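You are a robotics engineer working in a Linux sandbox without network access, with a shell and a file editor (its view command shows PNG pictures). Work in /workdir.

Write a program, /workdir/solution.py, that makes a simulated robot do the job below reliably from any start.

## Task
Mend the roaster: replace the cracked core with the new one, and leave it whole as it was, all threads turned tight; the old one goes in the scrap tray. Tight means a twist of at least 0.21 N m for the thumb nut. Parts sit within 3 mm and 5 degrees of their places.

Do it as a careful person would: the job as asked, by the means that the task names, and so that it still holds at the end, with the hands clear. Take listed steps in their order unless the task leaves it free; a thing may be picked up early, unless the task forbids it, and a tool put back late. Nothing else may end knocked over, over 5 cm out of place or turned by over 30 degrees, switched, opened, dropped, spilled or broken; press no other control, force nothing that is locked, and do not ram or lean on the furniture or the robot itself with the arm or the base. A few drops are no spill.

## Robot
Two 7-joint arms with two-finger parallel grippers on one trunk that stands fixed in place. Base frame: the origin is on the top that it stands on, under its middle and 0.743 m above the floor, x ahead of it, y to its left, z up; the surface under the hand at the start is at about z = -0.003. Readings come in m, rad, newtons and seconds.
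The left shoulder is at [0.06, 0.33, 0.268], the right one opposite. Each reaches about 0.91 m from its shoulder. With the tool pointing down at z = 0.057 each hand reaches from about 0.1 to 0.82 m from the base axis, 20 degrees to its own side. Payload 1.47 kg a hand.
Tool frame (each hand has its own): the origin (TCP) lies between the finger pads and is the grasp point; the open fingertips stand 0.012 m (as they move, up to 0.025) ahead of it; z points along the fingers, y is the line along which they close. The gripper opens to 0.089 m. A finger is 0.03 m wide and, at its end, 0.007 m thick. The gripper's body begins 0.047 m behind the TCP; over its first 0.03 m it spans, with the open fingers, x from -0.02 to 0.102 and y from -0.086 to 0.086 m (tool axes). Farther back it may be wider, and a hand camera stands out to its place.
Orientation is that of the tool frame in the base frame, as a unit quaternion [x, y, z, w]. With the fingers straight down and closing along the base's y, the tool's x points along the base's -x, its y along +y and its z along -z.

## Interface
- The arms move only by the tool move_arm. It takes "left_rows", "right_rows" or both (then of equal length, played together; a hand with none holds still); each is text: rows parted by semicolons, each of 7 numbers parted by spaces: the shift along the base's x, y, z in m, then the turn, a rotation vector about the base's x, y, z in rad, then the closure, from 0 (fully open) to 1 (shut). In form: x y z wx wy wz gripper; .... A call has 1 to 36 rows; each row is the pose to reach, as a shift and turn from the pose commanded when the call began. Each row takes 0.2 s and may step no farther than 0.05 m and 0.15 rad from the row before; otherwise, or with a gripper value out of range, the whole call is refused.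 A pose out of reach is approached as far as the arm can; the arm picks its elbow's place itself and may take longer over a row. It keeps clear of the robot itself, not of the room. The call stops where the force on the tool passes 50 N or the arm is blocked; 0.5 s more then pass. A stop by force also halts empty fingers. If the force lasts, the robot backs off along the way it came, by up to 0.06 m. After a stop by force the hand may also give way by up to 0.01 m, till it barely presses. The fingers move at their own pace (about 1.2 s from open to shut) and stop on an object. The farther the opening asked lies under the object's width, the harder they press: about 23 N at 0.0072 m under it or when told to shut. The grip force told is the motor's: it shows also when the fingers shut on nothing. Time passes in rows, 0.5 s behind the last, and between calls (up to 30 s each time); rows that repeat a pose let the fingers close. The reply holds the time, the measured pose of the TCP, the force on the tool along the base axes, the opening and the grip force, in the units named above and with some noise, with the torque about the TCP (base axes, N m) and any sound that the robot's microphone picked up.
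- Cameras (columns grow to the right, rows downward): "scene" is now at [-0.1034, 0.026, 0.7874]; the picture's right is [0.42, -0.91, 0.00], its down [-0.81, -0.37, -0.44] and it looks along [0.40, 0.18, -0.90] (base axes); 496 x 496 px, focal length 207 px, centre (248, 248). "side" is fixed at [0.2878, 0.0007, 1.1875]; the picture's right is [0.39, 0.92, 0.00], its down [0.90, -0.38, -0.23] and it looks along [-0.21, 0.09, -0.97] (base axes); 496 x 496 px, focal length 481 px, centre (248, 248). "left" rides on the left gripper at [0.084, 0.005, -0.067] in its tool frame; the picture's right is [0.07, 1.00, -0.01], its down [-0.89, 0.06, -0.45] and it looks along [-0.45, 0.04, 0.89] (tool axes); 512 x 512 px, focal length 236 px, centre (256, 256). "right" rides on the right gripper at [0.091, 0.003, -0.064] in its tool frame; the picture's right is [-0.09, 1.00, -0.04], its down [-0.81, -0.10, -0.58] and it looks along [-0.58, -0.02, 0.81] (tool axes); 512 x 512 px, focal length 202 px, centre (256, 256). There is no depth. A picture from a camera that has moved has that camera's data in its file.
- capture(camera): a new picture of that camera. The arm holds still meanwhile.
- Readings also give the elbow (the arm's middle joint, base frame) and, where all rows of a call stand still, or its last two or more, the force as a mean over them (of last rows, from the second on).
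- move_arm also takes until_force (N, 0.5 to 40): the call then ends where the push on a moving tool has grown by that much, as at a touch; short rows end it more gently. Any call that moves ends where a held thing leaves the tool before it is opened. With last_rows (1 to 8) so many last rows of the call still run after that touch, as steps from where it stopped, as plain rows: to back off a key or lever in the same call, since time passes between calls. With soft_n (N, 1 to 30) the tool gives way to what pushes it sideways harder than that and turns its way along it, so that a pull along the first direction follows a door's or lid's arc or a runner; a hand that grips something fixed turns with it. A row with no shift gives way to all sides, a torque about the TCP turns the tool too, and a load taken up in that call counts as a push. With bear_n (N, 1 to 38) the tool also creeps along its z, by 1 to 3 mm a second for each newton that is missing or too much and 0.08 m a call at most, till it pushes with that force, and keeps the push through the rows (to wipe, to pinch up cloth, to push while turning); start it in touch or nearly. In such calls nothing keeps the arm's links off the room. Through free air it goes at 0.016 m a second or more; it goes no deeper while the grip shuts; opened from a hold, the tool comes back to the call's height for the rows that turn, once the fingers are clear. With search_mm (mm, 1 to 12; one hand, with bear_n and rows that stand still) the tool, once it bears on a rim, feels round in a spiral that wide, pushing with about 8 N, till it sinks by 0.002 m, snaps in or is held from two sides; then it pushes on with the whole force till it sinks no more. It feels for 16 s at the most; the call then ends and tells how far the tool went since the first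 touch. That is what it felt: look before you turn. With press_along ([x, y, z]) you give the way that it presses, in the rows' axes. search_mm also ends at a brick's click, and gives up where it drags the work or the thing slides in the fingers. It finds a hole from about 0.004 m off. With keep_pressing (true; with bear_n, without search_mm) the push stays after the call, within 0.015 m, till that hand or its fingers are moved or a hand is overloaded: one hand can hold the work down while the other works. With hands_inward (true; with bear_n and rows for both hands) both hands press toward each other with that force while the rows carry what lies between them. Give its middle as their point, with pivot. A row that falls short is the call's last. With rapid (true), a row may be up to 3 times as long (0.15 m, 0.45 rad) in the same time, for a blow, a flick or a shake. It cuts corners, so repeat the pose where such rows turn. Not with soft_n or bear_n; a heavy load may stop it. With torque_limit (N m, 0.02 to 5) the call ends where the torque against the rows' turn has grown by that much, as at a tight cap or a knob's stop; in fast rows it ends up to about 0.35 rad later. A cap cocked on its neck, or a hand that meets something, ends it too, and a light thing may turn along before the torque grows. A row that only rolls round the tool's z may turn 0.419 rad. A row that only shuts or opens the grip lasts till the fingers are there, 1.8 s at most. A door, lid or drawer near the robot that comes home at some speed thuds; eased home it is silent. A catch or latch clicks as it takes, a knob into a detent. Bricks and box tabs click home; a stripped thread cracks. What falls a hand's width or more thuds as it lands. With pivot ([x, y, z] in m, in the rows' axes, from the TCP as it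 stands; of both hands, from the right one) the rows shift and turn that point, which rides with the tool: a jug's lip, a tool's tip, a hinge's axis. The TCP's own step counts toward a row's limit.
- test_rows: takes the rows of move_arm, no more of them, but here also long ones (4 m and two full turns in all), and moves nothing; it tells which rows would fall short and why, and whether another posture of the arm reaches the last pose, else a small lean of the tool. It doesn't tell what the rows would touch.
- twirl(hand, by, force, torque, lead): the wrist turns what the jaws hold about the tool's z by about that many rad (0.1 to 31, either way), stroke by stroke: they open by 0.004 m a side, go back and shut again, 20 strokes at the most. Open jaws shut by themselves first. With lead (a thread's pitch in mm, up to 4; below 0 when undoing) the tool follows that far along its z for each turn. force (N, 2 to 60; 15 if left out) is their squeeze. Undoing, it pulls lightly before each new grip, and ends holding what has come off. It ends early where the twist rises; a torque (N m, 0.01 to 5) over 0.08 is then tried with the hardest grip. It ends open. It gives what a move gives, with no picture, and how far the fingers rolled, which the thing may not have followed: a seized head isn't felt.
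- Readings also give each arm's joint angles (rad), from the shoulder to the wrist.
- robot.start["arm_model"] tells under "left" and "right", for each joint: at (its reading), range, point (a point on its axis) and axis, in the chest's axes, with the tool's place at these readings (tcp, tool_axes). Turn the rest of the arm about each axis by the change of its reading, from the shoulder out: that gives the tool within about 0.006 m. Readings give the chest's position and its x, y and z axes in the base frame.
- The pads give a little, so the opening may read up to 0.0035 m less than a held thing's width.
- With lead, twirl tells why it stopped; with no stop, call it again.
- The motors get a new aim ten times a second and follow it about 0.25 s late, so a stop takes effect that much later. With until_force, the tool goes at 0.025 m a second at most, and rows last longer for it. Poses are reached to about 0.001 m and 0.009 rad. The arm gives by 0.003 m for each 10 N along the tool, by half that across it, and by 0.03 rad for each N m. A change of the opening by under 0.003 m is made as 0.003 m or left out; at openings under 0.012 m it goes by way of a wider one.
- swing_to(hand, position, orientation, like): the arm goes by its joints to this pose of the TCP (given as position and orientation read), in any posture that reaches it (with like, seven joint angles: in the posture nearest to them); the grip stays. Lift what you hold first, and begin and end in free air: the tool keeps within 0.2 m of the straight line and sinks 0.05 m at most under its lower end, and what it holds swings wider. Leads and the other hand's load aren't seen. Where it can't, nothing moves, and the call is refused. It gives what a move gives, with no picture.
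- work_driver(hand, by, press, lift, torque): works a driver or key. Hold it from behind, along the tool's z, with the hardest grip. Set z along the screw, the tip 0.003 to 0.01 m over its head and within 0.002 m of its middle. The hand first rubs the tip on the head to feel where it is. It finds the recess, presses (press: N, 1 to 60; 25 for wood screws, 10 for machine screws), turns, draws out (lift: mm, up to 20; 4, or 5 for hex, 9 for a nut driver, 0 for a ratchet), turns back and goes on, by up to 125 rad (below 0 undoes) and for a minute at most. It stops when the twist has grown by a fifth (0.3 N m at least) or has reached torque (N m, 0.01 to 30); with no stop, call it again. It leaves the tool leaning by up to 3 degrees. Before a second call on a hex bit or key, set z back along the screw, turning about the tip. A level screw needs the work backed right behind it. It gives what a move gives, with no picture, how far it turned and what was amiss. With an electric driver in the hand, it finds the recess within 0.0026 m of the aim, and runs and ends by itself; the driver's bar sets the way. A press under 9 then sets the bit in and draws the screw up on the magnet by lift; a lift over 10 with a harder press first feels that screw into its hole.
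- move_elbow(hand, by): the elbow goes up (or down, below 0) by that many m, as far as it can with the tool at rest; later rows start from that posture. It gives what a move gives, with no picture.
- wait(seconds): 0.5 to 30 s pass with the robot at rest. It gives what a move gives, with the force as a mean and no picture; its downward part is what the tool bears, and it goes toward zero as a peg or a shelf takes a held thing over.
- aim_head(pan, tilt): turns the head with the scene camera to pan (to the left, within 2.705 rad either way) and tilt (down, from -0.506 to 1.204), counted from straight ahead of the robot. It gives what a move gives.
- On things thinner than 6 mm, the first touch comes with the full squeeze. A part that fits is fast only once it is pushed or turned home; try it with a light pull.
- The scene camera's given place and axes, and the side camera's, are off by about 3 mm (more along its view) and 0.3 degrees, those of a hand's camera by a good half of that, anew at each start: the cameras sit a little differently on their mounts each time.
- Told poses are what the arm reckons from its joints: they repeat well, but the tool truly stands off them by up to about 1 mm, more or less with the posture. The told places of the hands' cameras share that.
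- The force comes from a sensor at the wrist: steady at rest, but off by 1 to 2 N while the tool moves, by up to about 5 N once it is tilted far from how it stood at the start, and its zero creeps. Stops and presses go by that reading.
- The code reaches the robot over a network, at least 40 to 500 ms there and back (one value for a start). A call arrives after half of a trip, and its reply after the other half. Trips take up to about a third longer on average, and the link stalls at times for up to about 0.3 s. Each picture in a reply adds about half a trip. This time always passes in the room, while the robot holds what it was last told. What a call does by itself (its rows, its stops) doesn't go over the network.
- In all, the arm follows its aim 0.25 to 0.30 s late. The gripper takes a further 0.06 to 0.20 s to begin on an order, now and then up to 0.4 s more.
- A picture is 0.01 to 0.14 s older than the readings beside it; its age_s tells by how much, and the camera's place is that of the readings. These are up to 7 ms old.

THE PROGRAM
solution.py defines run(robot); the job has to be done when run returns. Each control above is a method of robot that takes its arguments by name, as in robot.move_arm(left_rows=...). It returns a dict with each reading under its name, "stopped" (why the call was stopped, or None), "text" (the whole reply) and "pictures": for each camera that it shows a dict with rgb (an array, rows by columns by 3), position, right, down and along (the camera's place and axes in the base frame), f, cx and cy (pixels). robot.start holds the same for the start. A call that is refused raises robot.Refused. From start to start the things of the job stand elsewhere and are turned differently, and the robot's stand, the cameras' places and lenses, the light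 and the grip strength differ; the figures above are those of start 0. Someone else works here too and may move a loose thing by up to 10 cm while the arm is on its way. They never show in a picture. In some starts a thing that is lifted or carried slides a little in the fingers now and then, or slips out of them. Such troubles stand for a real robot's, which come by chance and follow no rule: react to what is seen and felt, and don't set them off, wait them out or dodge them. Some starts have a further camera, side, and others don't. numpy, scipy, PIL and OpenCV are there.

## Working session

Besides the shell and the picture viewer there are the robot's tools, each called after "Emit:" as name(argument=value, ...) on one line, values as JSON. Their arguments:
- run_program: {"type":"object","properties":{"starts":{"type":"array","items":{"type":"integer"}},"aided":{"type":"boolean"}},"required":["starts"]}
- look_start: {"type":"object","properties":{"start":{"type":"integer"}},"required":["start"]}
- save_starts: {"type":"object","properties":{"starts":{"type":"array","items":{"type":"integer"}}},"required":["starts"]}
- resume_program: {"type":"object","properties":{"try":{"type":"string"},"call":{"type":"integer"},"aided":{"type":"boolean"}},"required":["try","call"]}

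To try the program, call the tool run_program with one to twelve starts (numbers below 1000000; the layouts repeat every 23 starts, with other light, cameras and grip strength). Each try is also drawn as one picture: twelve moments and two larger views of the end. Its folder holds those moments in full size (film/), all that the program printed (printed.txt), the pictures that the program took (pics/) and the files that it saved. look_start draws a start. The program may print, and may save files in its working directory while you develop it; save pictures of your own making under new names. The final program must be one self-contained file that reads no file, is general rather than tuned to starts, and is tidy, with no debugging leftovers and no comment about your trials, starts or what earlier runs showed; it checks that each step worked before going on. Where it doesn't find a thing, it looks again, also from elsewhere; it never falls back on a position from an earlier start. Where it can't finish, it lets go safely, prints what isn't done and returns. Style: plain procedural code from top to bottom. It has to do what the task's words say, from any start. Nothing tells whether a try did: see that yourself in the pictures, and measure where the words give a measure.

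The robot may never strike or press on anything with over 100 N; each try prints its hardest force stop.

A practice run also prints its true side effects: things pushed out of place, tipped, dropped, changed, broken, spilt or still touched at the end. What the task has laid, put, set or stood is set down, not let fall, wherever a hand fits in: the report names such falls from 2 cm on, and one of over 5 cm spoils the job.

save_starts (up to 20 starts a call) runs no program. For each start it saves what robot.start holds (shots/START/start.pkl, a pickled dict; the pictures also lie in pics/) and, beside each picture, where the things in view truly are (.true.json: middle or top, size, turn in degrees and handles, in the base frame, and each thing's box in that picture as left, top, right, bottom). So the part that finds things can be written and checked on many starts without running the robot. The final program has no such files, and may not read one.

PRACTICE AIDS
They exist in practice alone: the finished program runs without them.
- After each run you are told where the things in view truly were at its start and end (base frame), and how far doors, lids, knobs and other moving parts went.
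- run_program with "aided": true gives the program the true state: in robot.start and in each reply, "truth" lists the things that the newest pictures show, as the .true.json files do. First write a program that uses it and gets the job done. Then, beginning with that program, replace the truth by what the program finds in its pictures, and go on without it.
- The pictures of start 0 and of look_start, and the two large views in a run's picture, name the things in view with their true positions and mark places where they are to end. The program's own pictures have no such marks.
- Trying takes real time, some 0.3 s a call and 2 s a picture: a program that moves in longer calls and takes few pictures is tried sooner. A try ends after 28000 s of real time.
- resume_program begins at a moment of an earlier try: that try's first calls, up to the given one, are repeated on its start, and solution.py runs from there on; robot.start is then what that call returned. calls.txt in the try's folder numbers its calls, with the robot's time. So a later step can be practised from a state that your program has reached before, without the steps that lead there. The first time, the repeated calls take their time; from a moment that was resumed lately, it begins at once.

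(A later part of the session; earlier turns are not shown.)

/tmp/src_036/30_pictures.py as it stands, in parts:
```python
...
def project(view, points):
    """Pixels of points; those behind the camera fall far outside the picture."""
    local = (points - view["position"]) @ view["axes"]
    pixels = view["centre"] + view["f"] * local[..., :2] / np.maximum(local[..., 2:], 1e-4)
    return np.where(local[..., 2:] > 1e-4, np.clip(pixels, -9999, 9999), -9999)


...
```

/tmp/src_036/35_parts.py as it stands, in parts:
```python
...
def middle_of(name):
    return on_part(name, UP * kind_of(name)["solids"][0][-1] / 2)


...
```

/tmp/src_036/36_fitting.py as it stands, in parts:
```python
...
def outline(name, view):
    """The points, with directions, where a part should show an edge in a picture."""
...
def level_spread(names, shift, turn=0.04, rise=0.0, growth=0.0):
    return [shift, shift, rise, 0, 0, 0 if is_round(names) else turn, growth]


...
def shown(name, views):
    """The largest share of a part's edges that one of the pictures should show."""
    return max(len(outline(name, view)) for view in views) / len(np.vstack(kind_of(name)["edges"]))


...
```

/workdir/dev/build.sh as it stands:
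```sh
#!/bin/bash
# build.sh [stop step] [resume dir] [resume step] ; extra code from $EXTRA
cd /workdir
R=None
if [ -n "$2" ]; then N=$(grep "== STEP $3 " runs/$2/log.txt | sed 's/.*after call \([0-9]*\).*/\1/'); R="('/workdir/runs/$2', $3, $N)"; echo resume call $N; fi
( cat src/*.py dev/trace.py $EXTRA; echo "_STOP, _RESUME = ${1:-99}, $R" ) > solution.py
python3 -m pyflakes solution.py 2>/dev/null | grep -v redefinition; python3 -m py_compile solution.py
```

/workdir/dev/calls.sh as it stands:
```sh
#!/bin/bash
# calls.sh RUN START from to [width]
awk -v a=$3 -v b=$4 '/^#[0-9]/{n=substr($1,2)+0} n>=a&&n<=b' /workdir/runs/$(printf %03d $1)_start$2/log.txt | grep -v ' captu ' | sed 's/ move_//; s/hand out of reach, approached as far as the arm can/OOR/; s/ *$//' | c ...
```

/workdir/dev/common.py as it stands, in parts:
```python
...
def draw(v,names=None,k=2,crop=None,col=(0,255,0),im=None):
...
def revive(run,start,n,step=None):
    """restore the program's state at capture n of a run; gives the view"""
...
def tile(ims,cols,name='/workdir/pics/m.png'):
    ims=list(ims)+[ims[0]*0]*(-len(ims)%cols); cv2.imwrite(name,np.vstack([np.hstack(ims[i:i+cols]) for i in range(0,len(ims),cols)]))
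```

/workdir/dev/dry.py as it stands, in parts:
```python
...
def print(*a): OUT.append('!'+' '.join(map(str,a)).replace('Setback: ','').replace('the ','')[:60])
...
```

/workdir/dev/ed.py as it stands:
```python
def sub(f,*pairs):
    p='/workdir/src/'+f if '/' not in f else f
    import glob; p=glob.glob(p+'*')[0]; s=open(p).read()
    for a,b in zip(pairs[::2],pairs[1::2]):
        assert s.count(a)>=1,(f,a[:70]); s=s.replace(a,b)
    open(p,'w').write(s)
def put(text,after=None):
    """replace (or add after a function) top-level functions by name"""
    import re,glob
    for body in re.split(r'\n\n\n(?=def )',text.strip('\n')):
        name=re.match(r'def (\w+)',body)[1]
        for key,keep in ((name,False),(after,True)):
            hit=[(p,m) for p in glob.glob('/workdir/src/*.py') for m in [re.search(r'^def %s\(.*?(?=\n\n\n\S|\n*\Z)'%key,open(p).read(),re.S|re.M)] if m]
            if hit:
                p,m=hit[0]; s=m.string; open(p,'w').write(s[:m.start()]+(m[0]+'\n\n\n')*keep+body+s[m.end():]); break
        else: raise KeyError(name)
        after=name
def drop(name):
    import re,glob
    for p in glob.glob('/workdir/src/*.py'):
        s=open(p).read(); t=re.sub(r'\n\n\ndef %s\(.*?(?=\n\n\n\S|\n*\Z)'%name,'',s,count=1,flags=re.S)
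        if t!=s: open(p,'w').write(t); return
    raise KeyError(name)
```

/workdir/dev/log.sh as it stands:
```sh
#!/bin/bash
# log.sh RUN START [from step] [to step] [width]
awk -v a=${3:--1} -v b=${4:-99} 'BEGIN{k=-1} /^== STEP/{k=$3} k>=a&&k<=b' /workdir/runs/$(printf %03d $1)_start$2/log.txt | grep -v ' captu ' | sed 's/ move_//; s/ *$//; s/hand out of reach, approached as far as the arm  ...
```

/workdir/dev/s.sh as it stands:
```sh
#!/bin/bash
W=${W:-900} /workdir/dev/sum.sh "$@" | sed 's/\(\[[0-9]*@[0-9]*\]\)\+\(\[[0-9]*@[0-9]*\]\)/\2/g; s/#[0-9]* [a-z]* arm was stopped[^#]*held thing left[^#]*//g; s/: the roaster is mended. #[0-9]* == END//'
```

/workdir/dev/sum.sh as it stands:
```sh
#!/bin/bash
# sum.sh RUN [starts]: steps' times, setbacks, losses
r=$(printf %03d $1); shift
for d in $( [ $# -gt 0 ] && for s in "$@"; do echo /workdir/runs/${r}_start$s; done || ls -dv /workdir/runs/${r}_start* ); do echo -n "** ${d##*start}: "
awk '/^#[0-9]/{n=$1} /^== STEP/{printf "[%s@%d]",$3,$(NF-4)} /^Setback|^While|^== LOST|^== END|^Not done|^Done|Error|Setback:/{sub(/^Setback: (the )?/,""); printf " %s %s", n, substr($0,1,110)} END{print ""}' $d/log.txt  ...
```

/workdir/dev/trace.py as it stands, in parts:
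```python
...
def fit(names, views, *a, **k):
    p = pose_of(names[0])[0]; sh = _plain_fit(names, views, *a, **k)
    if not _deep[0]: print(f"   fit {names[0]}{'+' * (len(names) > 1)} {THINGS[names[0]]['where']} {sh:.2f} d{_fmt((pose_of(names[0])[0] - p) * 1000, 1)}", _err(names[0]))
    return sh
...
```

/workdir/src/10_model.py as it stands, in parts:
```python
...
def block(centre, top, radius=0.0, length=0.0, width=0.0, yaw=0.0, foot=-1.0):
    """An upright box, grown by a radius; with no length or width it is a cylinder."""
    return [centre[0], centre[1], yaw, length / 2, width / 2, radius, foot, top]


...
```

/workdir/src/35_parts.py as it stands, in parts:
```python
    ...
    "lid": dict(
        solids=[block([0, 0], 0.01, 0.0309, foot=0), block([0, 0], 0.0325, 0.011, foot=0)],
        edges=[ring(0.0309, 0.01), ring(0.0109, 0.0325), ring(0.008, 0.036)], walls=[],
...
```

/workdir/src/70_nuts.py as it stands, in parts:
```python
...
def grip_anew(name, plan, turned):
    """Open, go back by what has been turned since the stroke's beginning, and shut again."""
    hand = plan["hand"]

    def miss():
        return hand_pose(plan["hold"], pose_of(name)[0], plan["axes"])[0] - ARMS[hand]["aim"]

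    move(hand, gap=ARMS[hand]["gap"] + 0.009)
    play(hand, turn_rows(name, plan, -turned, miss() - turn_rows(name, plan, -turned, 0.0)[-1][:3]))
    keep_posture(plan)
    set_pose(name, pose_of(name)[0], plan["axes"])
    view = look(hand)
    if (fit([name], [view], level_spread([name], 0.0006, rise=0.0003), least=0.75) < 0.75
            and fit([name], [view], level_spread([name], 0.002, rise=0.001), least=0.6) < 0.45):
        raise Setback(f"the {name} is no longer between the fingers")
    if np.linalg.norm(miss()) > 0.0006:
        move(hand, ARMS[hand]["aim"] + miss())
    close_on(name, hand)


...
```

```bash
cd /workdir && cat > /tmp/t2.py <<'E'
exec(open('/workdir/dev/common.py').read())
ims=[]
for n in (877,882,930,895):
    v=revive(42,40,n); print(n,len(outline('second nut',v)),shown('second nut',[v]))
    im=draw(v,['second nut'],k=4); u=np.clip((project(v,middle_of('second nut')[None])[0]*4).astype(int),200,2048-200); ims.append(im[u[1]-200:u[1]+200,u[0]-200:u[0]+200])
tile(ims,4)
E
python3 /tmp/t2.py; cat src/30_pictures.py; grep -n "fit second nut seated" runs/042_start40/log.txt | awk '{print $6}' | tr '\n' ' '
```

```text
877 36 0.6428571428571429
882 43 0.7678571428571429
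930 9 0.16071428571428573
895 56 1.0


# ---------------------------------------------------------------- pictures

def project(view, points):
    """Pixels of points; those behind the camera fall far outside the picture."""
    local = (points - view["position"]) @ view["axes"]
    pixels = view["centre"] + view["f"] * local[..., :2] / np.maximum(local[..., 2:], 1e-4)
    return np.where(local[..., 2:] > 1e-4, np.clip(pixels, -9999, 9999), -9999)


def rays(view, pixels):
    flat = (np.asarray(pixels, float) - view["centre"]) / view["f"]
    return np.concatenate([flat, np.ones_like(flat[..., :1])], -1) @ view["axes"].T


def on_plane(view, pixels, z):
    """Where the rays through pixels meet the level plane at height z."""
    ray = rays(view, pixels)
    return view["position"] + ray * (z - view["position"][2]) / np.minimum(ray[..., 2:], -1e-3)


def sample(image, pixels, outside=0.0):
    """The image's values at pixels, interpolated."""
    pixels = pixels.astype(np.float32)
    spread = pixels.reshape(-1, pixels.shape[-2], 2)
    values = cv2.remap(image.astype(np.float32, copy=False), spread, None, cv2.INTER_LINEAR,
                       borderValue=(outside,) * 4)
    return values.reshape(pixels.shape[:-1] + image.shape[2:])


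def tones(rgb):
    """Log brightness, redness and blueness; the last two barely change with the light."""
    red, green, blue = cv2.split(np.log(rgb + 8))
    return np.dstack([(red + green + blue) / 3, red - green, blue - (red + green) / 2])


def finger_blocks(gap):
    """Blocks round the fingers and the gripper's body, in tool axes."""
    tip, blocks = tip_reach(gap), [block([0, 0], -0.05, 0.02, 0.045, 0.07, foot=-0.15)]
    for way in (1, -1):
        for top, inner, width in ((0.0, 0.0, 0.0075), (0.012, 0.0, 0.011), (0.03, 0.0, 0.018),
                                  (0.042, 0.002, 0.036), (0.056, 0.002, 0.055)):
            blocks.append(block([0, way * (gap / 2 + inner + width / 2)], tip - top, 0,
                                0.03 + 0.08 * top, width, foot=-0.07))
    return blocks


def covered(view, hits):
    """A mask of the pixels whose rays hit something, by a test on unit rays."""
    rows, columns = view["smooth"].shape[:2]
    ray = rays(view, np.stack(np.meshgrid(np.arange(1.5, columns, 4), np.arange(1.5, rows, 4)), -1))
    mask = hits(ray / np.linalg.norm(ray, axis=2, keepdims=True)).astype(np.float32)
    return cv2.resize(cv2.dilate(mask, np.ones((3, 3))), (columns, rows), interpolation=cv2.INTER_NEAREST) > 0


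def robot_balls(camera):
    """Balls round the mast and the arms, leaving out the camera's own hand."""
    balls = [MAST_BALLS[:-1]]
    for hand in ARMS:
        outfit = hand_balls(hand, ARMS[hand]["gap"])
        centres, radii = arm_balls(hand, outfit=outfit[:0] if hand == camera else outfit)
        balls.append(np.c_[centres[0], 1.1 * radii])
    return np.vstack(balls)


def meets_balls(eye, ray, balls, length=np.inf):
    """Which unit rays from an eye meet a ball within their length."""
    offsets, radii = balls[:, :3] - eye, balls[:, 3]
    distances = np.linalg.norm(offsets, axis=1)
    seen = distances > radii + 0.012
    tangents = np.sqrt(distances[seen] ** 2 - radii[seen] ** 2)
    return ((ray @ offsets[seen].T > tangents) & (tangents < length)).any(-1)


def behind_robot(view, points):
    toward = points - view["position"]
    length = np.linalg.norm(toward, axis=1, keepdims=True)
    return meets_balls(view["position"], toward / length, view["balls"], length)


def tones_round(view, places, offsets):
    """The tones at some offsets from each place, unless the robot hides them."""
    seen = sample(view["all tones"], project(view, places[:, None] + offsets), np.nan)
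    seen[behind_robot(view, places + offsets.mean(0))] = np.nan
    return seen


def meets_fingers(view, ray):
    eye, ray = (view["position"] - view["tcp"]) @ view["tool"], (ray @ view["tool"])[..., None, :]
    x, y, _, half_length, half_width, radius, foot, top = np.array(view["fingers"]).T
    half = np.c_[half_length + radius, half_width + radius, (top - foot) / 2] / np.abs(ray)
    middle = (np.c_[x, y, (top + foot) / 2] - eye) / ray
    return (np.maximum((middle - half).max(-1), 0) < (middle + half).min(-1)).any(-1)


def as_view(camera, picture):
    """A picture with its camera's place, its edges, its tones and what the robot hides."""
    smooth = cv2.GaussianBlur(picture["rgb"].astype(np.float32), (0, 0), 0.7)
    dx, dy = (cv2.Sobel(smooth, -1, *order, scale=0.15) for order in ((1, 0), (0, 1)))
    power = (dx * dx + dy * dy).sum(2, keepdims=True)
    grain = max(2.2 * np.sqrt(np.percentile(power, 35)), 2.5)
    field = np.dstack([(dx * dx - dy * dy).sum(2), 2 * (dx * dy).sum(2)]) / (power + 9 * grain ** 2)
    view = {"camera": camera, "position": np.array(picture["position"]), "f": picture["f"],
            "axes": np.transpose([picture[key] for key in ("right", "down", "along")]),
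            "centre": np.array([picture["cx"], picture["cy"]]) - 0.5, "smooth": smooth, "grain": grain,
            "field": cv2.GaussianBlur(field.astype(np.float32), (0, 0), 1.2), "balls": robot_balls(camera),
            "all tones": tones(smooth), "arms": {hand: dict(arm) for hand, arm in ARMS.items()}}
    if camera in ARMS:
        arm = ARMS[camera]
        view.update(tcp=arm["position"], tool=arm["tool"], fingers=finger_blocks(arm["gap"]),
                    position=view["position"] + arm["tool"] @ arm["mount"])
        if arm["gap"] > FULL_GAP - 0.0004 and len(arm["mounts"]) < 5:
            calibrate(view)
        view["all tones"][covered(view, lambda ray: meets_fingers(view, ray))] = np.nan
    robot = covered(view, lambda ray: meets_balls(view["position"], ray, view["balls"]))
    view["tones"] = np.where(robot[..., None], np.nan, view["all tones"])
    return view


def look(camera):
    return as_view(camera, call("capture", camera=camera)["pictures"][camera])
0.45 0.48 0.36 0.37 0.94 0.81 0.79 0.82 0.85 0.83 0.00 0.00 0.82 0.74 0.93 0.93 0.92 0.94 0.95 0.94 0.94 0.90 0.93 0.94 0.90 0.95 0.93 0.93 0.97 0.92 0.97 0.96 0.92 0.95 0.87 0.95 0.95 0.92 0.92 0.96 0.92 0.96 0.93 0.95 0.93 0.97 0.95 0.95 0.93 0.96 0.90 0.94 0.95 0.89 0.90 0.85 0.87 0.82 0.93 0.82 0.92 0.93 0.81 0.87 0.84 0.90 0.93 0.90 0.89 0.92 0.91 0.90 0.87 0.86 0.94 0.86 0.88 0.92 0.89 0.90 0.86 0.91 0.86 0.88 0.92 0.88 0.91 0.91 0.94 0.92 0.95 0.89 0.94 0.94 0.93 0.93 0.92 0.94 0.91 0.82 
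```

View /workdir/pics/m.png

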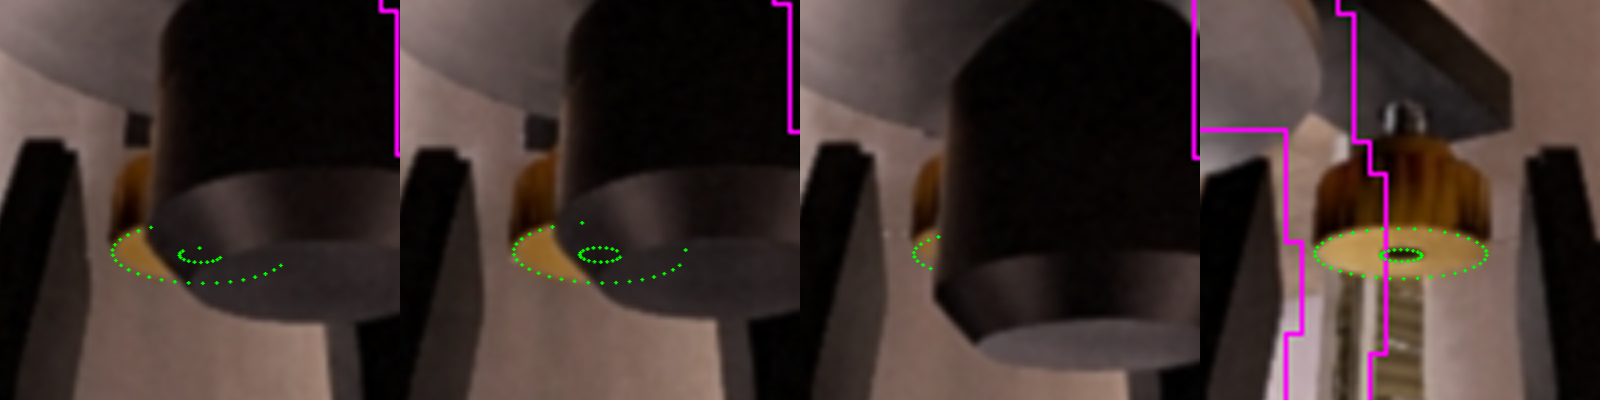

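```bash
cd /workdir && python3 - <<'E'
exec(open('dev/ed.py').read())
sub('70','''    if (fit([name], [view], level_spread([name], 0.0006, rise=0.0003), least=0.75) < 0.75
''','''    if (fit([name], [view], level_spread([name], 0.0006, rise=0.0003), least=0.75) < 0.75
            and shown(name, [view]) > 0.85
''')
sub('35','''solids=[block([0, 0], 0.01, 0.0309, foot=0), block([0, 0], 0.0325, 0.011, foot=0)],''',
'''solids=[block([0, 0], 0.01, 0.0309, foot=0), block([0, 0], 0.036, 0.0095, foot=0),
                block([0, 0], 0.0325, 0.011, foot=0)],''')
E
python3 /tmp/t2.py; dev/build.sh; cp -r src /tmp/src_042
```

```text
877 15 0.26785714285714285
882 21 0.375
930 9 0.16071428571428573
895 56 1.0
```

Emit:
run_program(starts=[38,39,41,42,43,45,24,26], aided=true)

```text
start 38: the program ran to its end; ended at 1314 s after 760 calls; force stops 0; side effects: none; picture: runs/043_start38/film.png
truly, at the start (base frame, m): roaster base middle [0.147, -0.131, 0.081], turned -83.0 degrees; new core middle [0.142, 0.175, 0.053], turned -111.0 degrees; roaster jacket middle [0.153, -0.13, 0.1], turned -83.0 degrees; clamp yoke middle [0.153, -0.13, 0.153], turned -83.0 degrees; roaster lid middle [0.153, -0.13, 0.188], turned -83.0 degrees; thumb nut middle [0.145, -0.06, 0.166], turned -83.0 degrees; thumb nut middle [0.161, -0.2, 0.166], turned -83.0 degrees; scrap tray top [0.147, -0.546, -0.002], turned -76.0 degrees; leaflet middle [0.399, -0.298, 0.132], turned -88.0 degrees; wire basket middle [0.42, 0.232, 0.05], turned -117.0 degrees
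truly, at the end (base frame, m): roaster base middle [0.146, -0.131, 0.081], turned -83.0 degrees; new core middle [0.151, -0.13, 0.081], turned -127.0 degrees; roaster jacket middle [0.152, -0.129, 0.1], turned -83.0 degrees; clamp yoke middle [0.152, -0.13, 0.153], turned -84.0 degrees; roaster lid middle [0.153, -0.13, 0.188], turned 119.0 degrees; thumb nut middle [0.144, -0.06, 0.166], turned 103.0 degrees; thumb nut middle [0.16, -0.201, 0.166], turned 47.0 degrees; cracked core middle [0.147, -0.542, 0.057], turned -109.0 degrees; scrap tray top [0.147, -0.546, -0.002], turned -76.0 degrees; scrap tray middle [0.147, -0.546, 0.009], turned -76.0 degrees; wire basket middle [0.42, 0.232, 0.05], turned -117.0 degrees; leaflet middle [0.399, -0.298, 0.132], turned -88.0 degrees

start 39: the program ran to its end; ended at 919 s after 594 calls; force stops 0; side effects: none; picture: runs/043_start39/film.png
truly, at the start (base frame, m): roaster base middle [0.245, 0.204, 0.09], turned -135.0 degrees; new core middle [0.275, 0.465, 0.059], turned -72.0 degrees; roaster jacket middle [0.249, 0.2, 0.111], turned -135.0 degrees; clamp yoke middle [0.249, 0.2, 0.169], turned -135.0 degrees; roaster lid middle [0.249, 0.2, 0.207], turned -135.0 degrees; thumb nut middle [0.304, 0.255, 0.183], turned -135.0 degrees; thumb nut middle [0.195, 0.145, 0.183], turned -135.0 degrees; scrap tray top [0.173, -0.162, -0.002], turned -90.0 degrees; leaflet middle [0.485, 0.168, 0.117], turned -91.0 degrees
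truly, at the end (base frame, m): roaster base middle [0.245, 0.205, 0.09], turned -135.0 degrees; new core middle [0.25, 0.201, 0.09], turned -56.0 degrees; roaster jacket middle [0.249, 0.201, 0.111], turned -135.0 degrees; clamp yoke middle [0.249, 0.2, 0.169], turned -135.0 degrees; roaster lid middle [0.25, 0.2, 0.207], turned -135.0 degrees; thumb nut middle [0.305, 0.255, 0.183], turned -33.0 degrees; thumb nut middle [0.195, 0.146, 0.183], turned 146.0 degrees; cracked core middle [0.179, -0.161, 0.063], turned -104.0 degrees; scrap tray top [0.173, -0.162, -0.002], turned -90.0 degrees; scrap tray middle [0.173, -0.162, 0.01], turned -90.0 degrees

start 41: the program ran to its end; ended at 888 s after 566 calls; force stops 0; side effects: none; picture: runs/043_start41/film.png
truly, at the start (base frame, m): roaster base middle [0.161, -0.084, 0.079], turned -93.0 degrees; new core middle [0.003, 0.145, 0.051], turned -42.0 degrees; roaster jacket middle [0.167, -0.084, 0.098], turned -93.0 degrees; clamp yoke middle [0.167, -0.084, 0.152], turned -93.0 degrees; roaster lid middle [0.167, -0.084, 0.187], turned -93.0 degrees; thumb nut middle [0.171, -0.013, 0.164], turned -93.0 degrees; thumb nut middle [0.163, -0.155, 0.164], turned -93.0 degrees; scrap tray top [0.158, -0.485, -0.005], turned -89.0 degrees; leaflet middle [0.488, -0.264, 0.117], turned -98.0 degrees
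truly, at the end (base frame, m): roaster base middle [0.161, -0.083, 0.079], turned -93.0 degrees; new core middle [0.168, -0.084, 0.08], turned -76.0 degrees; roaster jacket middle [0.166, -0.083, 0.098], turned 64.0 degrees; clamp yoke middle [0.167, -0.083, 0.152], turned -93.0 degrees; roaster lid middle [0.168, -0.084, 0.187], turned -49.0 degrees; thumb nut middle [0.171, -0.012, 0.164], turned 126.0 degrees; thumb nut middle [0.163, -0.154, 0.164], turned 127.0 degrees; cracked core middle [0.183, -0.488, 0.055], turned 68.0 degrees; scrap tray top [0.158, -0.485, -0.005], turned -89.0 degrees; scrap tray middle [0.158, -0.485, 0.005], turned -89.0 degrees; wire basket middle [0.444, 0.278, 0.055], turned -62.0 degrees; leaflet middle [0.488, -0.264, 0.117], turned -98.0 degrees

start 42: the program ran to its end; ended at 853 s after 468 calls; force stops 0; side effects: none; picture: runs/043_start42/film.png
truly, at the start (base frame, m): roaster base middle [0.185, -0.119, 0.081], turned -107.0 degrees; new core middle [0.039, 0.171, 0.053], turned -131.0 degrees; roaster jacket middle [0.19, -0.121, 0.1], turned -107.0 degrees; clamp yoke middle [0.19, -0.121, 0.153], turned -107.0 degrees; roaster lid middle [0.19, -0.121, 0.188], turned -107.0 degrees; thumb nut middle [0.21, -0.053, 0.166], turned -107.0 degrees; thumb nut middle [0.17, -0.188, 0.166], turned -107.0 degrees; scrap tray top [0.156, -0.528, -0.002], turned -75.0 degrees; leaflet middle [0.467, -0.215, 0.129], turned -78.0 degrees
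truly, at the end (base frame, m):

start 43: the program ran to its end; ended at 1130 s after 711 calls; force stops 0; side effects: none; picture: runs/043_start43/film.png
truly, at the start (base frame, m): roaster base middle [0.18, 0.146, 0.085], turned -85.0 degrees; new core middle [0.137, 0.46, 0.058], turned -90.0 degrees; roaster jacket middle [0.185, 0.147, 0.104], turned -85.0 degrees; clamp yoke middle [0.185, 0.147, 0.156], turned -85.0 degrees; roaster lid middle [0.185, 0.147, 0.19], turned -85.0 degrees; thumb nut middle [0.179, 0.216, 0.168], turned -85.0 degrees; thumb nut middle [0.191, 0.078, 0.168], turned -85.0 degrees; scrap tray top [0.203, -0.19, 0.003], turned -101.0 degrees; leaflet middle [0.494, 0.109, 0.136], turned -105.0 degrees
truly, at the end (base frame, m): roaster base middle [0.175, 0.161, 0.085], turned -88.0 degrees; new core middle [0.18, 0.162, 0.086], turned -177.0 degrees; roaster jacket middle [0.181, 0.162, 0.104], turned -65.0 degrees; clamp yoke middle [0.181, 0.162, 0.156], turned -87.0 degrees; roaster lid middle [0.181, 0.162, 0.191], turned -109.0 degrees; thumb nut middle [0.177, 0.23, 0.17], turned -32.0 degrees; thumb nut middle [0.183, 0.092, 0.17], turned 100.0 degrees; cracked core middle [0.207, -0.19, 0.062], turned -143.0 degrees; scrap tray top [0.203, -0.19, 0.003], turned -101.0 degrees; leaflet middle [0.494, 0.109, 0.136], turned -105.0 degrees; scrap tray middle [0.203, -0.19, 0.015], turned -101.0 degrees

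start 45: the program ran to its end; ended at 1050 s after 614 calls; force stops 0; side effects: none; picture: runs/043_start45/film.png
truly, at the start (base frame, m): roaster base middle [0.219, -0.112, 0.087], turned -46.0 degrees; new core middle [0.146, 0.097, 0.059], turned -77.0 degrees; roaster jacket middle [0.223, -0.108, 0.106], turned -46.0 degrees; clamp yoke middle [0.223, -0.108, 0.159], turned -46.0 degrees; roaster lid middle [0.223, -0.108, 0.195], turned -46.0 degrees; thumb nut middle [0.174, -0.057, 0.172], turned -46.0 degrees; thumb nut middle [0.272, -0.159, 0.172], turned -46.0 degrees; scrap tray top [0.266, -0.541, 0.003], turned -74.0 degrees; leaflet middle [0.512, -0.207, 0.124], turned -91.0 degrees; scrap tray middle [0.266, -0.541, 0.015], turned -74.0 degrees
truly, at the end (base frame, m): roaster base middle [0.219, -0.112, 0.087], turned -46.0 degrees; new core middle [0.224, -0.108, 0.087], turned -108.0 degrees; roaster jacket middle [0.224, -0.108, 0.106], turned -47.0 degrees; clamp yoke middle [0.224, -0.108, 0.159], turned -46.0 degrees; roaster lid middle [0.223, -0.107, 0.195], turned 21.0 degrees; thumb nut middle [0.175, -0.057, 0.172], turned -47.0 degrees; thumb nut middle [0.272, -0.159, 0.172], turned 20.0 degrees; cracked core middle [0.266, -0.54, 0.063], turned -104.0 degrees; scrap tray top [0.266, -0.541, 0.003], turned -74.0 degrees; scrap tray middle [0.266, -0.541, 0.015], turned -74.0 degrees; leaflet middle [0.512, -0.207, 0.124], turned -91.0 degrees; wire basket middle [0.474, 0.312, 0.059], turned -81.0 degrees

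start 24: the program ran to its end; ended at 2790 s after 2070 calls; force stops 0; side effects: none; picture: runs/043_start24/film.png
truly, at the start (base frame, m): roaster base middle [0.039, 0.17, 0.079], turned 88.0 degrees; new core middle [0.091, -0.233, 0.051], turned 100.0 degrees; roaster jacket middle [0.034, 0.17, 0.097], turned 88.0 degrees; clamp yoke middle [0.034, 0.17, 0.149], turned 88.0 degrees; roaster lid middle [0.034, 0.17, 0.184], turned 88.0 degrees; thumb nut middle [0.032, 0.101, 0.162], turned 88.0 degrees; thumb nut middle [0.036, 0.239, 0.162], turned 88.0 degrees
truly, at the end (base frame, m): roaster base middle [0.045, 0.179, 0.079], turned 83.0 degrees; new core middle [0.04, 0.18, 0.079], turned -50.0 degrees; roaster jacket middle [0.04, 0.178, 0.097], turned 60.0 degrees; clamp yoke middle [0.039, 0.179, 0.149], turned 83.0 degrees; roaster lid middle [0.04, 0.179, 0.184], turned 106.0 degrees; thumb nut middle [0.031, 0.111, 0.162], turned 149.0 degrees; thumb nut middle [0.048, 0.248, 0.162], turned 91.0 degrees; cracked core middle [0.03, 0.499, 0.055], turned -38.0 degrees; leaflet middle [-0.229, 0.099, 0.129], turned 100.0 degrees

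start 26: the program ran to its end; ended at 970 s after 654 calls; force stops 0; side effects: none; picture: runs/043_start26/film.png
truly, at the start (base frame, m): roaster base middle [0.187, -0.129, 0.091], turned -65.0 degrees; new core middle [0.052, 0.123, 0.061], turned -75.0 degrees; roaster jacket middle [0.193, -0.127, 0.111], turned -65.0 degrees; clamp yoke middle [0.193, -0.127, 0.167], turned -65.0 degrees; roaster lid middle [0.193, -0.127, 0.205], turned -65.0 degrees; thumb nut middle [0.16, -0.059, 0.181], turned -65.0 degrees; thumb nut middle [0.225, -0.194, 0.181], turned -65.0 degrees; scrap tray top [0.157, -0.508, 0.001], turned -80.0 degrees; leaflet middle [0.451, -0.252, 0.122], turned -97.0 degrees; wire basket middle [0.492, 0.238, 0.061], turned -105.0 degrees
truly, at the end (base frame, m): roaster base middle [0.187, -0.129, 0.091], turned -65.0 degrees; new core middle [0.192, -0.126, 0.091], turned -102.0 degrees; roaster jacket middle [0.192, -0.125, 0.111], turned -42.0 degrees; clamp yoke middle [0.193, -0.125, 0.167], turned -65.0 degrees; roaster lid middle [0.193, -0.124, 0.205], turned 161.0 degrees; thumb nut middle [0.161, -0.058, 0.181], turned -17.0 degrees; thumb nut middle [0.225, -0.194, 0.181], turned 140.0 degrees; cracked core middle [0.186, -0.504, 0.064], turned -23.0 degrees; scrap tray top [0.157, -0.508, 0.001], turned -80.0 degrees; wire basket middle [0.492, 0.238, 0.061], turned -105.0 degrees; scrap tray middle [0.157, -0.508, 0.011], turned -80.0 degrees; leaflet middle [0.451, -0.252, 0.122], turned -97.0 degrees
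```

```bash
cd /workdir; dev/s.sh 43 | head -30
```

```text
** 24: [13@1926] #2054 fingers did not close on the first nut. #2067 no hand can get at the first nut. #2067 no hand can get at the first nut. #2067 no hand can get at the first nut. #2067 no hand can get at the first nut. #2067 no hand can get at the first nut. #2067 no hand can get at the first nut. #2067 no hand can get at the first nut. #2069 Not done: tighten the first nut; tighten the second nut; tighten the first nut. #2069 == END t 2790.1
** 26: [15@917] #654 Done t 969.8
** 38: [15@1263] #759 Done t 1313.5
** 39: [15@884] #594 Done t 918.6
** 41: [15@828] #566 Done t 888.4
** 42: [11@641] #420 second nut is no longer between the fingers. #425 == LOST second nut [0.17,-0.188,0.169] [([0.211, -0.053, 0.167], 0), ([0.026, -0.253, 0.001], 180)] #425 == LOST second nut [0.026,-0.255,-0.005] [([0.211, -0.053, 0.167], 0), ([0.026, -0.253, 0.001], 180)] #425 no hand can get at the second nut. #441 fingers did not close on the second nut. #449 left arm falls short. #449 == LOST second nut [0.026,-0.257,0.014] [] #449 no hand can get at the second nut. #457 == LOST second nut [0.025,-0.258,0.013] [] #457 no hand can get at the second nut. #461 == LOST second nut [0.026,-0.261,0.006] [] #461 no hand can get at the second nut. #466 == LOST second nut [0.027,-0.261,0.01] [] #466 no hand can get at the second nut. #468 Not done: fit the second nut; run the second nut home; tighten the first nut; tight
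** 43: [11@697] #572 second nut does not sit right. #574 == LOST second nut [0.178,0.228,0.161] [([0.184, 0.222, 0.169], 0), ([0.178, 0.083, 0.17], 0)] #594 second nut is caught. #605 second nut is caught. #617 == LOST second nut [0.183,0.222,0.219] [([0.182, 0.227, 0.169], 0), ([0.178, 0.089, 0.17], 0)] #674 second nut is caught. #685 second nut is caught. #698 second nut is caught. #709 second nut is caught. #711 Not done: fit the second nut; run the second nut home; tighten the first nut; tighten the second nut; tighten  #711 == END t 1130.2
** 45: [15@997] #614 Done t 1050.2
```

```bash
cd /workdir && grep "STEP 11" runs/043_start42/log.txt; dev/calls.sh 43 42 396 422 160 | head -70
```

```text
== STEP 11 second nut seated after call 388 t 641.3 scale 0.9656 table -0.0051
#396 654.4 r [0.1212,0.1154,0.0485] y-1.18 F[0.6,0.5,-0.8] Mz0.01 g0.0381/0
   fit second nut loose 0.88 d[0.1,0.2,0.3] err[-0.6,0.9,0.8] tilt 0/0.0
#398 655.6 r [0.1203,0.1161,0.0489] y-1.18 F[0.1,0.8,-0.7] Mz0.0 g0.0381/0
#399 657.7 r [0.1204,0.1157,0.0228] y-1.18 F[0.1,0.9,-0.7] Mz0.0 g0.0381/0 until=3.0
#400 659.2 r [0.1204,0.1156,0.0226] y-1.18 F[0.2,0.9,-0.7] Mz0.01 g0.0251/28
#401 660.4 r [0.1203,0.1156,0.0288] y-1.18 F[0.4,0.5,-1.3] Mz0.01 g0.0251/28 err[-0.8,0.8,1.]t0/0.0 until=9.0
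#402 662.1 r [0.1204,0.1155,0.113] y-1.18 F[0.2,0.7,-1.3] Mz0.01 g0.0251/28 err[-0.7,0.6,1.2]t0/0.2
  plan right seated room 0.007 lean 0.00 stroke -5.2 [0.172,-0.189,0.161]
#403 663.8 swing r [0.1205,0.1161,0.1532] y-1.18 F[0.3,0.7,-1.2] Mz0.0 g0.0251/28 q[1.5,0.03,-0.07,2.24,0.,0.88,2.61] dq0.01 err[-0.6,1.3,1.4]t0/0.0
#404 669.6 swing r [0.1716,-0.189,0.2395] y-2.88 F[0.4,0.9,-1.] Mz0.0 g0.0251/28 q[1.76,-1.36,-0.5,2.76,-0.5,1.7,-1.82] dq0.04 err[0.8,0.1,0.7]t0/0.1
   fit second nut right 0.91 d[-0.,-0.,-1.4] err[0.7,0.1,-0.6] tilt 0/0.1
   fit base+ seated 0.59 d[-1.4,1.1,0.3] true [0.185, -0.118] -107.0 z2.8
   fit second rod seated 0.84 d[-0.4,-0.1,0.]
#406 671.0 r [0.1692,-0.1879,0.2393] y-2.88 F[0.5,0.7,-1.] Mz0.0 g0.0251/27 err[0.3,0.2,-0.8]t0/0.1
#407 672.5 r [0.1695,-0.1878,0.2228] y-2.88 F[0.4,0.6,-1.1] Mz0.0 g0.0251/28 err[0.6,0.3,-0.3]t0/0.1 until=3.0
   fit second nut right 0.88 d[-0.,0.1,0.7] err[0.6,0.4,-0.7] tilt 0/0.1
   fit base+ seated 0.60 d[-0.1,0.1,0.1] true [0.185, -0.118] -107.0 z2.9
   fit second rod seated 0.87 d[-0.2,-0.1,0.]
#409 674.0 r [0.1686,-0.1878,0.2232] y-2.88 F[0.4,0.9,-1.] Mz0.0 g0.0251/28 err[0.7,0.4,0.7]t0/0.1
#410 675.5 r [0.1692,-0.1878,0.2044] y-2.88 F[0.4,1.,-1.2] Mz0.0 g0.0251/28 err[0.3,0.3,-0.1]t0/0.2 until=3.0
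#411 676.4 r [0.1689,-0.1878,0.2045] y-2.88 F[0.3,1.,-1.1] Mz0.01 g0.0251/28 err[0.,0.4,0.]t0/0.1
#412 678.7 r [0.1696,-0.1876,0.1968] y-2.88 F[0.8,1.1,0.1] Mz0.01 g0.0251/28 err[-0.3,0.6,0.3]t0/0.1 until=3.0 TOUCH
#413 679.9 r [0.1694,-0.1874,0.1969] y-2.88 F[1.3,1.4,-0.2] Mz0.01 g0.0251/28 err[0.5,0.8,0.4]t0/0.1 until=3.0 TOUCH
#414 683.2 r [0.1695,-0.1868,0.1965] y-1.84 F[4.2,2.6,2.8] Mz0.0 g0.0251/28 torqu=0.2
#415 684.5 r [0.1692,-0.1876,0.199] y-1.84 F[0.3,0.9,-1.1] Mz0.0 g0.0251/28
#416 686.1 r [0.1693,-0.187,0.1967] y-1.83 F[0.3,0.8,-0.5] Mz0.01 g0.0251/28 until=3.0 TOUCH
#417 687.5 r [0.1698,-0.1875,0.1963] y-1.83 F[1.,1.1,0.] Mz0.0 g0.0251/28 until=3.0 TOUCH
#418 688.6 r [0.1686,-0.1876,0.1965] y-1.83 F[0.6,1.,-0.5] Mz0.0 g0.034/0
#419 691.9 r [0.1693,-0.1875,0.1961] y-2.87 F[0.2,1.2,-0.7] Mz0.0 g0.034/0   {'heard': 'thud'}
   fit second nut seated 0.19 d[0.,0.,0.] err[-41.5,-134.2,9.4] tilt 0/0.0
   fit second nut seated 0.24 d[0.,0.,0.] err[-41.5,-134.2,9.4] tilt 0/0.0
Setback: the second nut is no longer between the fingers.
#421 694.2 r [0.1691,-0.1874,0.2266] y-2.87 F[0.4,0.8,-0.9] Mz0.0 g0.034/0 until=9.0
  plan left seated room 0.015 lean 0.00 stroke 3.1 [0.169,-0.188,0.162]
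#422 700.0 swing r cpu3.9 [-0.1404,-0.1975,0.2299] y-2.18 F[0.1,0.9,-0.3] Mz0.0 g0.034/0 q[2.11,-0.91,0.35,2.7,0.28,1.33,-1.84] dq0.00
```

```bash
cd /workdir && grep "STEP 1[01]" runs/043_start43/log.txt; dev/log.sh 43 43 11 12 150 | sed -n 14,130p
```

```text
== STEP 10 first nut seated after call 390 t 601.2 scale 0.9469 table -0.0005
== STEP 11 second nut seated after call 452 t 697.1 scale 0.9469 table -0.0005
#464 720.8 l [0.3251,0.2201,0.0274] y2.36 F[-0.1,0.6,0.] Mz0.01 g0.0243/28
#465 721.9 l [0.3252,0.22,0.0327] y2.36 F[-0.3,0.5,-0.7] Mz0.0 g0.0243/28 err[-0.4,-0.4,0.6]t0/0.0 until=9.0
#466 723.5 l [0.3256,0.2199,0.1171] y2.36 F[-0.1,0.5,-0.7] Mz0.0 g0.0243/28 err[-0.,-0.5,-0.]t0/0.0
  plan left seated room 0.016 lean 0.00 stroke -2.1 [0.179,0.215,0.162]
#467 726.8 swing l [0.1804,0.215,0.2403] y0.26 F[0.,0.7,-0.7] Mz0.01 g0.0243/28 q[0.56,-1.22,0.13,2.81,0.12,1.55,0.86] dq0.02 err[-0.2,-0.1,0.2]t1/0.1
   fit second nut left 0.93 d[-0.1,0.1,-0.1] err[-0.3,-0.,0.] tilt 1/0.1
   fit base+ seated 0.85 d[-0.2,0.8,0.3] true [0.18, 0.146] -85.0 z1.9
   fit second rod seated 0.95 d[0.2,0.1,0.]
#469 728.1 l [0.181,0.2158,0.2404] y0.26 F[-0.6,0.8,-0.5] Mz0.01 g0.0243/28 err[-0.7,-0.3,0.1]t1/0.3
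#470 729.6 l [0.1809,0.2151,0.2224] y0.26 F[-0.1,0.6,-0.3] Mz0.01 g0.0243/28 err[-0.8,0.,0.1]t1/0.2 until=3.0
   fit second nut left 0.94 d[0.,0.,-0.6] err[-0.7,0.1,-0.5] tilt 1/0.2
   fit base+ seated 0.82 d[-0.1,0.,0.] true [0.18, 0.146] -85.0 z1.9
   fit second rod seated 0.92 d[0.1,-0.,0.]
#472 731.1 l [0.1809,0.2152,0.2225] y0.26 F[0.1,0.5,-0.5] Mz0.01 g0.0243/28 err[-0.7,0.2,-0.4]t1/0.2
#473 732.5 l [0.1805,0.2157,0.2052] y0.26 F[-0.4,0.5,-0.2] Mz0.01 g0.0243/28 err[-1.2,0.7,-0.7]t1/0.2 until=3.0
#474 733.4 l [0.1806,0.2157,0.2054] y0.26 F[-0.4,0.4,-0.5] Mz0.01 g0.0243/28 err[-1.,0.7,-0.5]t1/0.2
#475 735.4 l [0.1804,0.2154,0.1986] y0.26 F[-0.7,1.,-0.2] Mz0.01 g0.0243/28 err[-1.3,0.4,-0.3]t1/0.2 until=3.0 TOUCH
#476 736.6 l [0.1803,0.2154,0.1985] y0.26 F[-0.7,0.7,0.2] Mz0.01 g0.0243/28 err[-0.4,0.4,-0.4]t1/0.2 until=3.0 TOUCH
#477 738.5 l [0.1799,0.2151,0.1982] y-1.83 F[-2.,-0.2,2.3] Mz0.01 g0.0243/28 torqu=0.2
#478 739.8 l [0.1802,0.2154,0.1981] y-1.83 F[-1.2,0.5,0.7] Mz0.0 g0.0336/0
#479 741.6 l [0.1802,0.2151,0.1978] y0.26 F[-0.5,0.5,-0.5] Mz0.0 g0.0336/0
   fit second nut seated 0.69 d[0.,0.,0.] err[-0.4,0.4,2.3] tilt 0/0.0
   fit second nut seated 0.82 d[1.2,0.4,-1.2] err[0.8,0.8,1.1] tilt 0/0.0
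#481 742.8 l [0.1813,0.2159,0.1964] y0.26 F[-0.4,0.6,-0.4] Mz0.01 g0.0336/0
#482 744.1 l [0.1813,0.2158,0.1964] y0.26 F[-0.3,0.1,-0.2] Mz0.01 g0.0243/28
#483 746.1 l [0.1799,0.2156,0.1964] y-1.84 F[-5.8,0.9,3.5] Mz0.04 g0.0243/28 torqu=0.2
#484 747.4 l [0.1799,0.2156,0.1965] y-1.84 F[-2.2,-1.3,-5.7] Mz-0.01 g0.0243/28
#485 748.2 l [0.18,0.2157,0.1964] y-1.84 F[-4.8,0.4,0.9] Mz0.0 g0.0243/28
#486 749.7 l [0.1799,0.2157,0.1964] y-1.84 F[-0.6,0.5,-0.1] Mz0.0 g0.0336/0
#487 751.6 l [0.181,0.2159,0.1953] y0.26 F[-0.3,0.7,-0.4] Mz0.01 g0.0336/0
   fit second nut seated 0.76 d[0.8,1.6,-0.3] err[0.5,0.4,0.4] tilt 0/0.0
#489 752.8 l [0.182,0.2178,0.1956] y0.26 F[-0.5,0.7,-0.3] Mz0.01 g0.0336/0
#490 754.0 l [0.1819,0.2179,0.1955] y0.26 F[-0.6,0.9,0.] Mz0.01 g0.0243/28
#491 755.9 l [0.181,0.2171,0.1952] y-1.84 F[-5.6,0.5,1.1] Mz0.04 g0.0243/28 torqu=0.2
#492 757.4 l [0.181,0.2171,0.1952] y-1.84 F[-0.3,0.4,-0.4] Mz0.0 g0.0336/0
#493 759.2 l [0.1818,0.2173,0.1955] y0.27 F[-0.1,0.4,-0.2] Mz0.0 g0.0336/0
   fit second nut seated 0.84 d[0.5,1.3,-0.3] err[1.,-0.3,0.8] tilt 0/0.0
#495 760.4 l [0.1826,0.2183,0.1955] y0.26 F[-0.4,0.4,-0.6] Mz0.0 g0.0336/0
#496 761.6 l [0.1825,0.2188,0.1954] y0.26 F[-0.8,2.1,-0.] Mz-0.01 g0.0243/28
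#497 763.5 l [0.1817,0.2185,0.1953] y-1.83 F[-5.6,-1.7,0.8] Mz0.04 g0.0243/28 torqu=0.2
#498 765.2 l [0.1817,0.2185,0.1952] y-1.83 F[-0.6,0.6,0.1] Mz0.01 g0.0336/0
#499 767.1 l [0.1821,0.2189,0.1944] y0.27 F[-0.4,0.7,-0.1] Mz0.0 g0.0336/0
   fit second nut seated 0.86 d[0.6,1.,-0.3] err[0.6,-0.2,0.2] tilt 0/0.0
#501 768.2 l [0.1831,0.2198,0.1943] y0.26 F[-0.3,0.5,0.2] Mz0.0 g0.0336/0
#502 769.5 l [0.183,0.22,0.1943] y0.26 F[-0.6,0.8,0.3] Mz0.0 g0.0243/28
#503 771.3 l [0.1826,0.2196,0.194] y-1.84 F[-6.4,-0.2,1.4] Mz0.04 g0.0243/28 torqu=0.2
#504 772.8 l [0.1826,0.2196,0.194] y-1.83 F[-0.8,0.4,-0.1] Mz0.01 g0.0336/0
#505 774.8 l [0.1829,0.2197,0.194] y0.27 F[-0.3,1.,-0.2] Mz0.01 g0.0336/0
   fit second nut seated 0.91 d[0.3,0.8,-0.2] err[-0.1,-0.4,-0.3] tilt 0/0.0
#507 776.0 l [0.1839,0.2209,0.1946] y0.27 F[-0.3,0.6,-0.2] Mz0.0 g0.0336/0
#508 777.2 l [0.1838,0.2209,0.1945] y0.27 F[-0.6,1.2,-0.1] Mz-0.01 g0.0243/27
#509 779.1 l [0.1831,0.22,0.1942] y-1.83 F[-5.4,-2.7,0.9] Mz0.04 g0.0243/28 torqu=0.2
#510 780.6 l [0.1831,0.22,0.1941] y-1.83 F[-0.7,0.6,-0.] Mz0.01 g0.0336/0
#511 782.4 l [0.1834,0.2201,0.1937] y0.28 F[-0.1,0.6,-0.2] Mz0.01 g0.0336/0
   fit second nut seated 0.91 d[0.4,0.9,-0.2] err[0.4,0.5,0.1] tilt 0/0.0
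#513 783.6 l [0.1836,0.2213,0.1938] y0.28 F[-0.5,0.7,-0.1] Mz0.01 g0.0336/0
#514 785.1 l [0.1835,0.2214,0.1937] y0.28 F[-0.7,0.8,0.] Mz-0.01 g0.0243/28
#515 787.0 l [0.1834,0.2211,0.1935] y-1.82 F[-6.1,0.8,1.7] Mz0.04 g0.0243/28 torqu=0.2
#516 788.5 l [0.1834,0.2211,0.1934] y-1.82 F[-0.7,0.7,-0.1] Mz0.01 g0.0336/0
#517 790.3 l [0.1839,0.2214,0.1934] y0.29 F[-0.4,0.5,0.1] Mz0.01 g0.0336/0
   fit second nut seated 0.91 d[-0.,0.,-0.] err[0.3,0.5,-0.2] tilt 0/0.0
#519 792.1 l [0.184,0.2216,0.193] y0.29 F[-0.6,1.1,-0.1] Mz-0.01 g0.025/28
#520 793.9 l [0.1835,0.221,0.1929] y-1.82 F[-4.7,0.8,2.5] Mz0.03 g0.0243/28 torqu=0.2
#521 795.6 l [0.1835,0.2209,0.1928] y-1.82 F[-0.3,0.7,0.2] Mz0.01 g0.0336/0
#522 797.5 l [0.1842,0.221,0.193] y0.30 F[-0.1,0.9,-0.2] Mz0.01 g0.0336/0
   fit second nut seated 0.92 d[0.1,0.3,-0.1] err[-0.6,-0.2,-0.7] tilt 0/0.0
#524 799.3 l [0.1839,0.2215,0.1927] y0.30 F[-0.7,2.3,0.1] Mz-0.02 g0.025/28
#525 801.1 l [0.1833,0.2214,0.1924] y-1.80 F[-1.,0.6,0.3] Mz0.03 g0.025/28 torqu=0.2
#526 802.4 l [0.1843,0.2212,0.1923] y-1.80 F[-0.9,0.6,0.1] Mz0.01 g0.0336/0
#527 804.4 l [0.1838,0.2214,0.1921] y0.31 F[-0.5,0.2,-0.2] Mz0.01 g0.0336/0
   fit second nut seated 0.94 d[-0.2,0.1,-0.] err[-0.7,-0.1,-0.] tilt 0/0.0
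#529 805.9 l [0.1838,0.2215,0.1923] y0.30 F[-0.7,1.5,-0.1] Mz0.0 g0.025/28
#530 807.8 l [0.1833,0.2213,0.1922] y-1.80 F[-5.5,-0.8,1.3] Mz0.03 g0.0243/28 torqu=0.2
#531 809.3 l [0.1833,0.2213,0.1921] y-1.80 F[-0.5,0.4,-0.2] Mz0.01 g0.0336/0
#532 811.3 l [0.1841,0.2215,0.1921] y0.31 F[-0.7,0.8,-0.3] Mz0.01 g0.0336/0
   fit second nut seated 0.94 d[-0.,-0.2,-0.] err[-0.7,-0.4,-0.4] tilt 0/0.0
#534 813.1 l [0.1841,0.2219,0.1921] y0.31 F[-0.6,1.5,-0.1] Mz-0.01 g0.025/28
#535 814.9 l [0.1834,0.2212,0.1918] y-1.79 F[-1.8,-3.9,0.] Mz0.04 g0.0243/28 torqu=0.2
#536 816.4 l [0.1834,0.2213,0.1917] y-1.79 F[-0.5,0.4,-0.2] Mz0.01 g0.0336/0
#537 818.3 l [0.1837,0.2213,0.1914] y0.32 F[-0.5,0.5,-0.3] Mz0.01 g0.0336/0
   fit second nut seated 0.89 d[-0.1,0.3,-0.] err[-0.8,-0.1,-0.7] tilt 0/0.0
#539 820.1 l [0.1836,0.2216,0.1915] y0.31 F[-0.6,1.7,0.1] Mz-0.02 g0.025/28
#540 822.0 l [0.1835,0.2216,0.1913] y-1.78 F[-1.3,0.9,-0.4] Mz0.02 g0.025/28 torqu=0.2
#541 823.2 l [0.1834,0.2216,0.1913] y-1.78 F[-0.5,0.8,-0.5] Mz0.01 g0.0336/0
#542 825.1 l [0.1835,0.2217,0.1913] y0.32 F[-0.4,0.8,-0.3] Mz0.01 g0.0336/0
   fit second nut seated 0.93 d[0.2,-0.,-0.1] err[-0.6,-0.1,-0.1] tilt 0/0.0
#544 826.6 l [0.1836,0.2217,0.1914] y0.32 F[-0.6,0.9,-0.] Mz0.0 g0.025/28
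#545 828.5 l [0.1834,0.2217,0.1911] y-1.78 F[-0.6,-0.2,0.1] Mz-0.01 g0.0243/28 torqu=0.2
#546 829.6 l [0.1834,0.2217,0.191] y-1.78 F[-0.5,0.5,-0.1] Mz0.01 g0.0336/0
#547 831.5 l [0.1837,0.2219,0.191] y0.32 F[-0.3,0.8,0.4] Mz0.0 g0.0336/0
   fit second nut seated 0.93 d[-0.2,-0.2,0.] err[-0.8,-0.3,-0.5] tilt 0/0.0
#549 833.2 l [0.1838,0.2219,0.191] y0.31 F[-0.4,1.2,0.1] Mz0.0 g0.0243/28
#550 835.1 l [0.1833,0.2215,0.1908] y-1.79 F[-2.,-3.5,0.6] Mz0.03 g0.0243/28 torqu=0.2
#551 836.6 l [0.1833,0.2215,0.1907] y-1.78 F[-0.5,0.6,-0.2] Mz0.0 g0.0336/0
#552 838.5 l [0.1833,0.2217,0.1906] y0.32 F[-0.4,0.7,-0.3] Mz0.01 g0.0336/0
   fit second nut seated 0.90 d[0.,-0.1,-0.] err[-0.8,-0.3,-0.8] tilt 0/0.0
#554 840.1 l [0.1833,0.2219,0.1908] y0.32 F[-0.7,1.4,0.] Mz0.0 g0.0243/28
#555 841.9 l [0.1834,0.2218,0.1906] y-1.78 F[-1.4,-0.1,0.1] Mz-0.01 g0.0243/28 torqu=0.2
#556 843.2 l [0.1835,0.2217,0.1907] y-1.78 F[-0.5,0.5,-0.1] Mz0.01 g0.0336/0
#557 845.4 l [0.184,0.2215,0.1907] y0.32 F[0.,0.7,-0.2] Mz0.0 g0.0336/0
   fit second nut seated 0.95 d[-0.1,-0.2,0.] err[-0.9,-0.5,-1.2] tilt 0/0.0
#559 847.1 l [0.184,0.2219,0.1908] y0.32 F[-0.6,2.3,-0.] Mz-0.02 g0.0243/28
#560 849.0 l [0.1834,0.2212,0.1906] y-1.77 F[-1.6,-0.3,0.2] Mz0.0 g0.0243/28 torqu=0.2
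#561 850.3 l [0.1834,0.2212,0.1905] y-1.77 F[-0.7,0.7,-0.2] Mz0.01 g0.0336/0
#562 852.1 l [0.1835,0.2216,0.1904] y0.33 F[-0.3,0.3,-0.4] Mz0.01 g0.0336/0
   fit second nut seated 0.93 d[0.1,0.4,-0.1] err[-0.8,-0.1,-0.6] tilt 0/0.0
#564 853.9 l [0.1835,0.2218,0.1905] y0.33 F[-0.6,1.5,0.] Mz0.0 g0.0243/28
#565 855.8 l [0.1835,0.2217,0.1903] y-1.77 F[-0.8,0.,-0.1] Mz-0.02 g0.0243/28 torqu=0.2
#566 856.9 l [0.1835,0.2217,0.1903] y-1.77 F[-0.4,0.7,-0.1] Mz0.01 g0.0336/0
#567 858.7 l [0.1835,0.2224,0.1899] y0.33 F[-0.8,0.7,0.2] Mz0.01 g0.0336/0
   fit second nut seated 0.92 d[-0.2,-0.,0.] err[-1.,-0.1,-0.9] tilt 0/0.0
#569 860.5 l [0.1832,0.2219,0.1897] y0.33 F[-1.,2.,0.] Mz0.01 g0.0243/28
#570 861.8 l [0.1835,0.2216,0.1895] y0.33 F[-0.7,1.2,-0.1] Mz0.01 g0.0378/0
#571 863.0 l [0.1839,0.2221,0.24] y0.33 F[-0.4,0.7,-0.2] Mz0.01 g0.0378/0
   fit base+ seated 0.24 d[0.,0.,0.] true [0.175, 0.153] -92.0 z1.9
   fit second nut seated 0.91 d[0.3,-0.,-0.1] err[-0.7,-0.2,-0.9] tilt 0/0.0
Setback: the second nut does not sit right.
```

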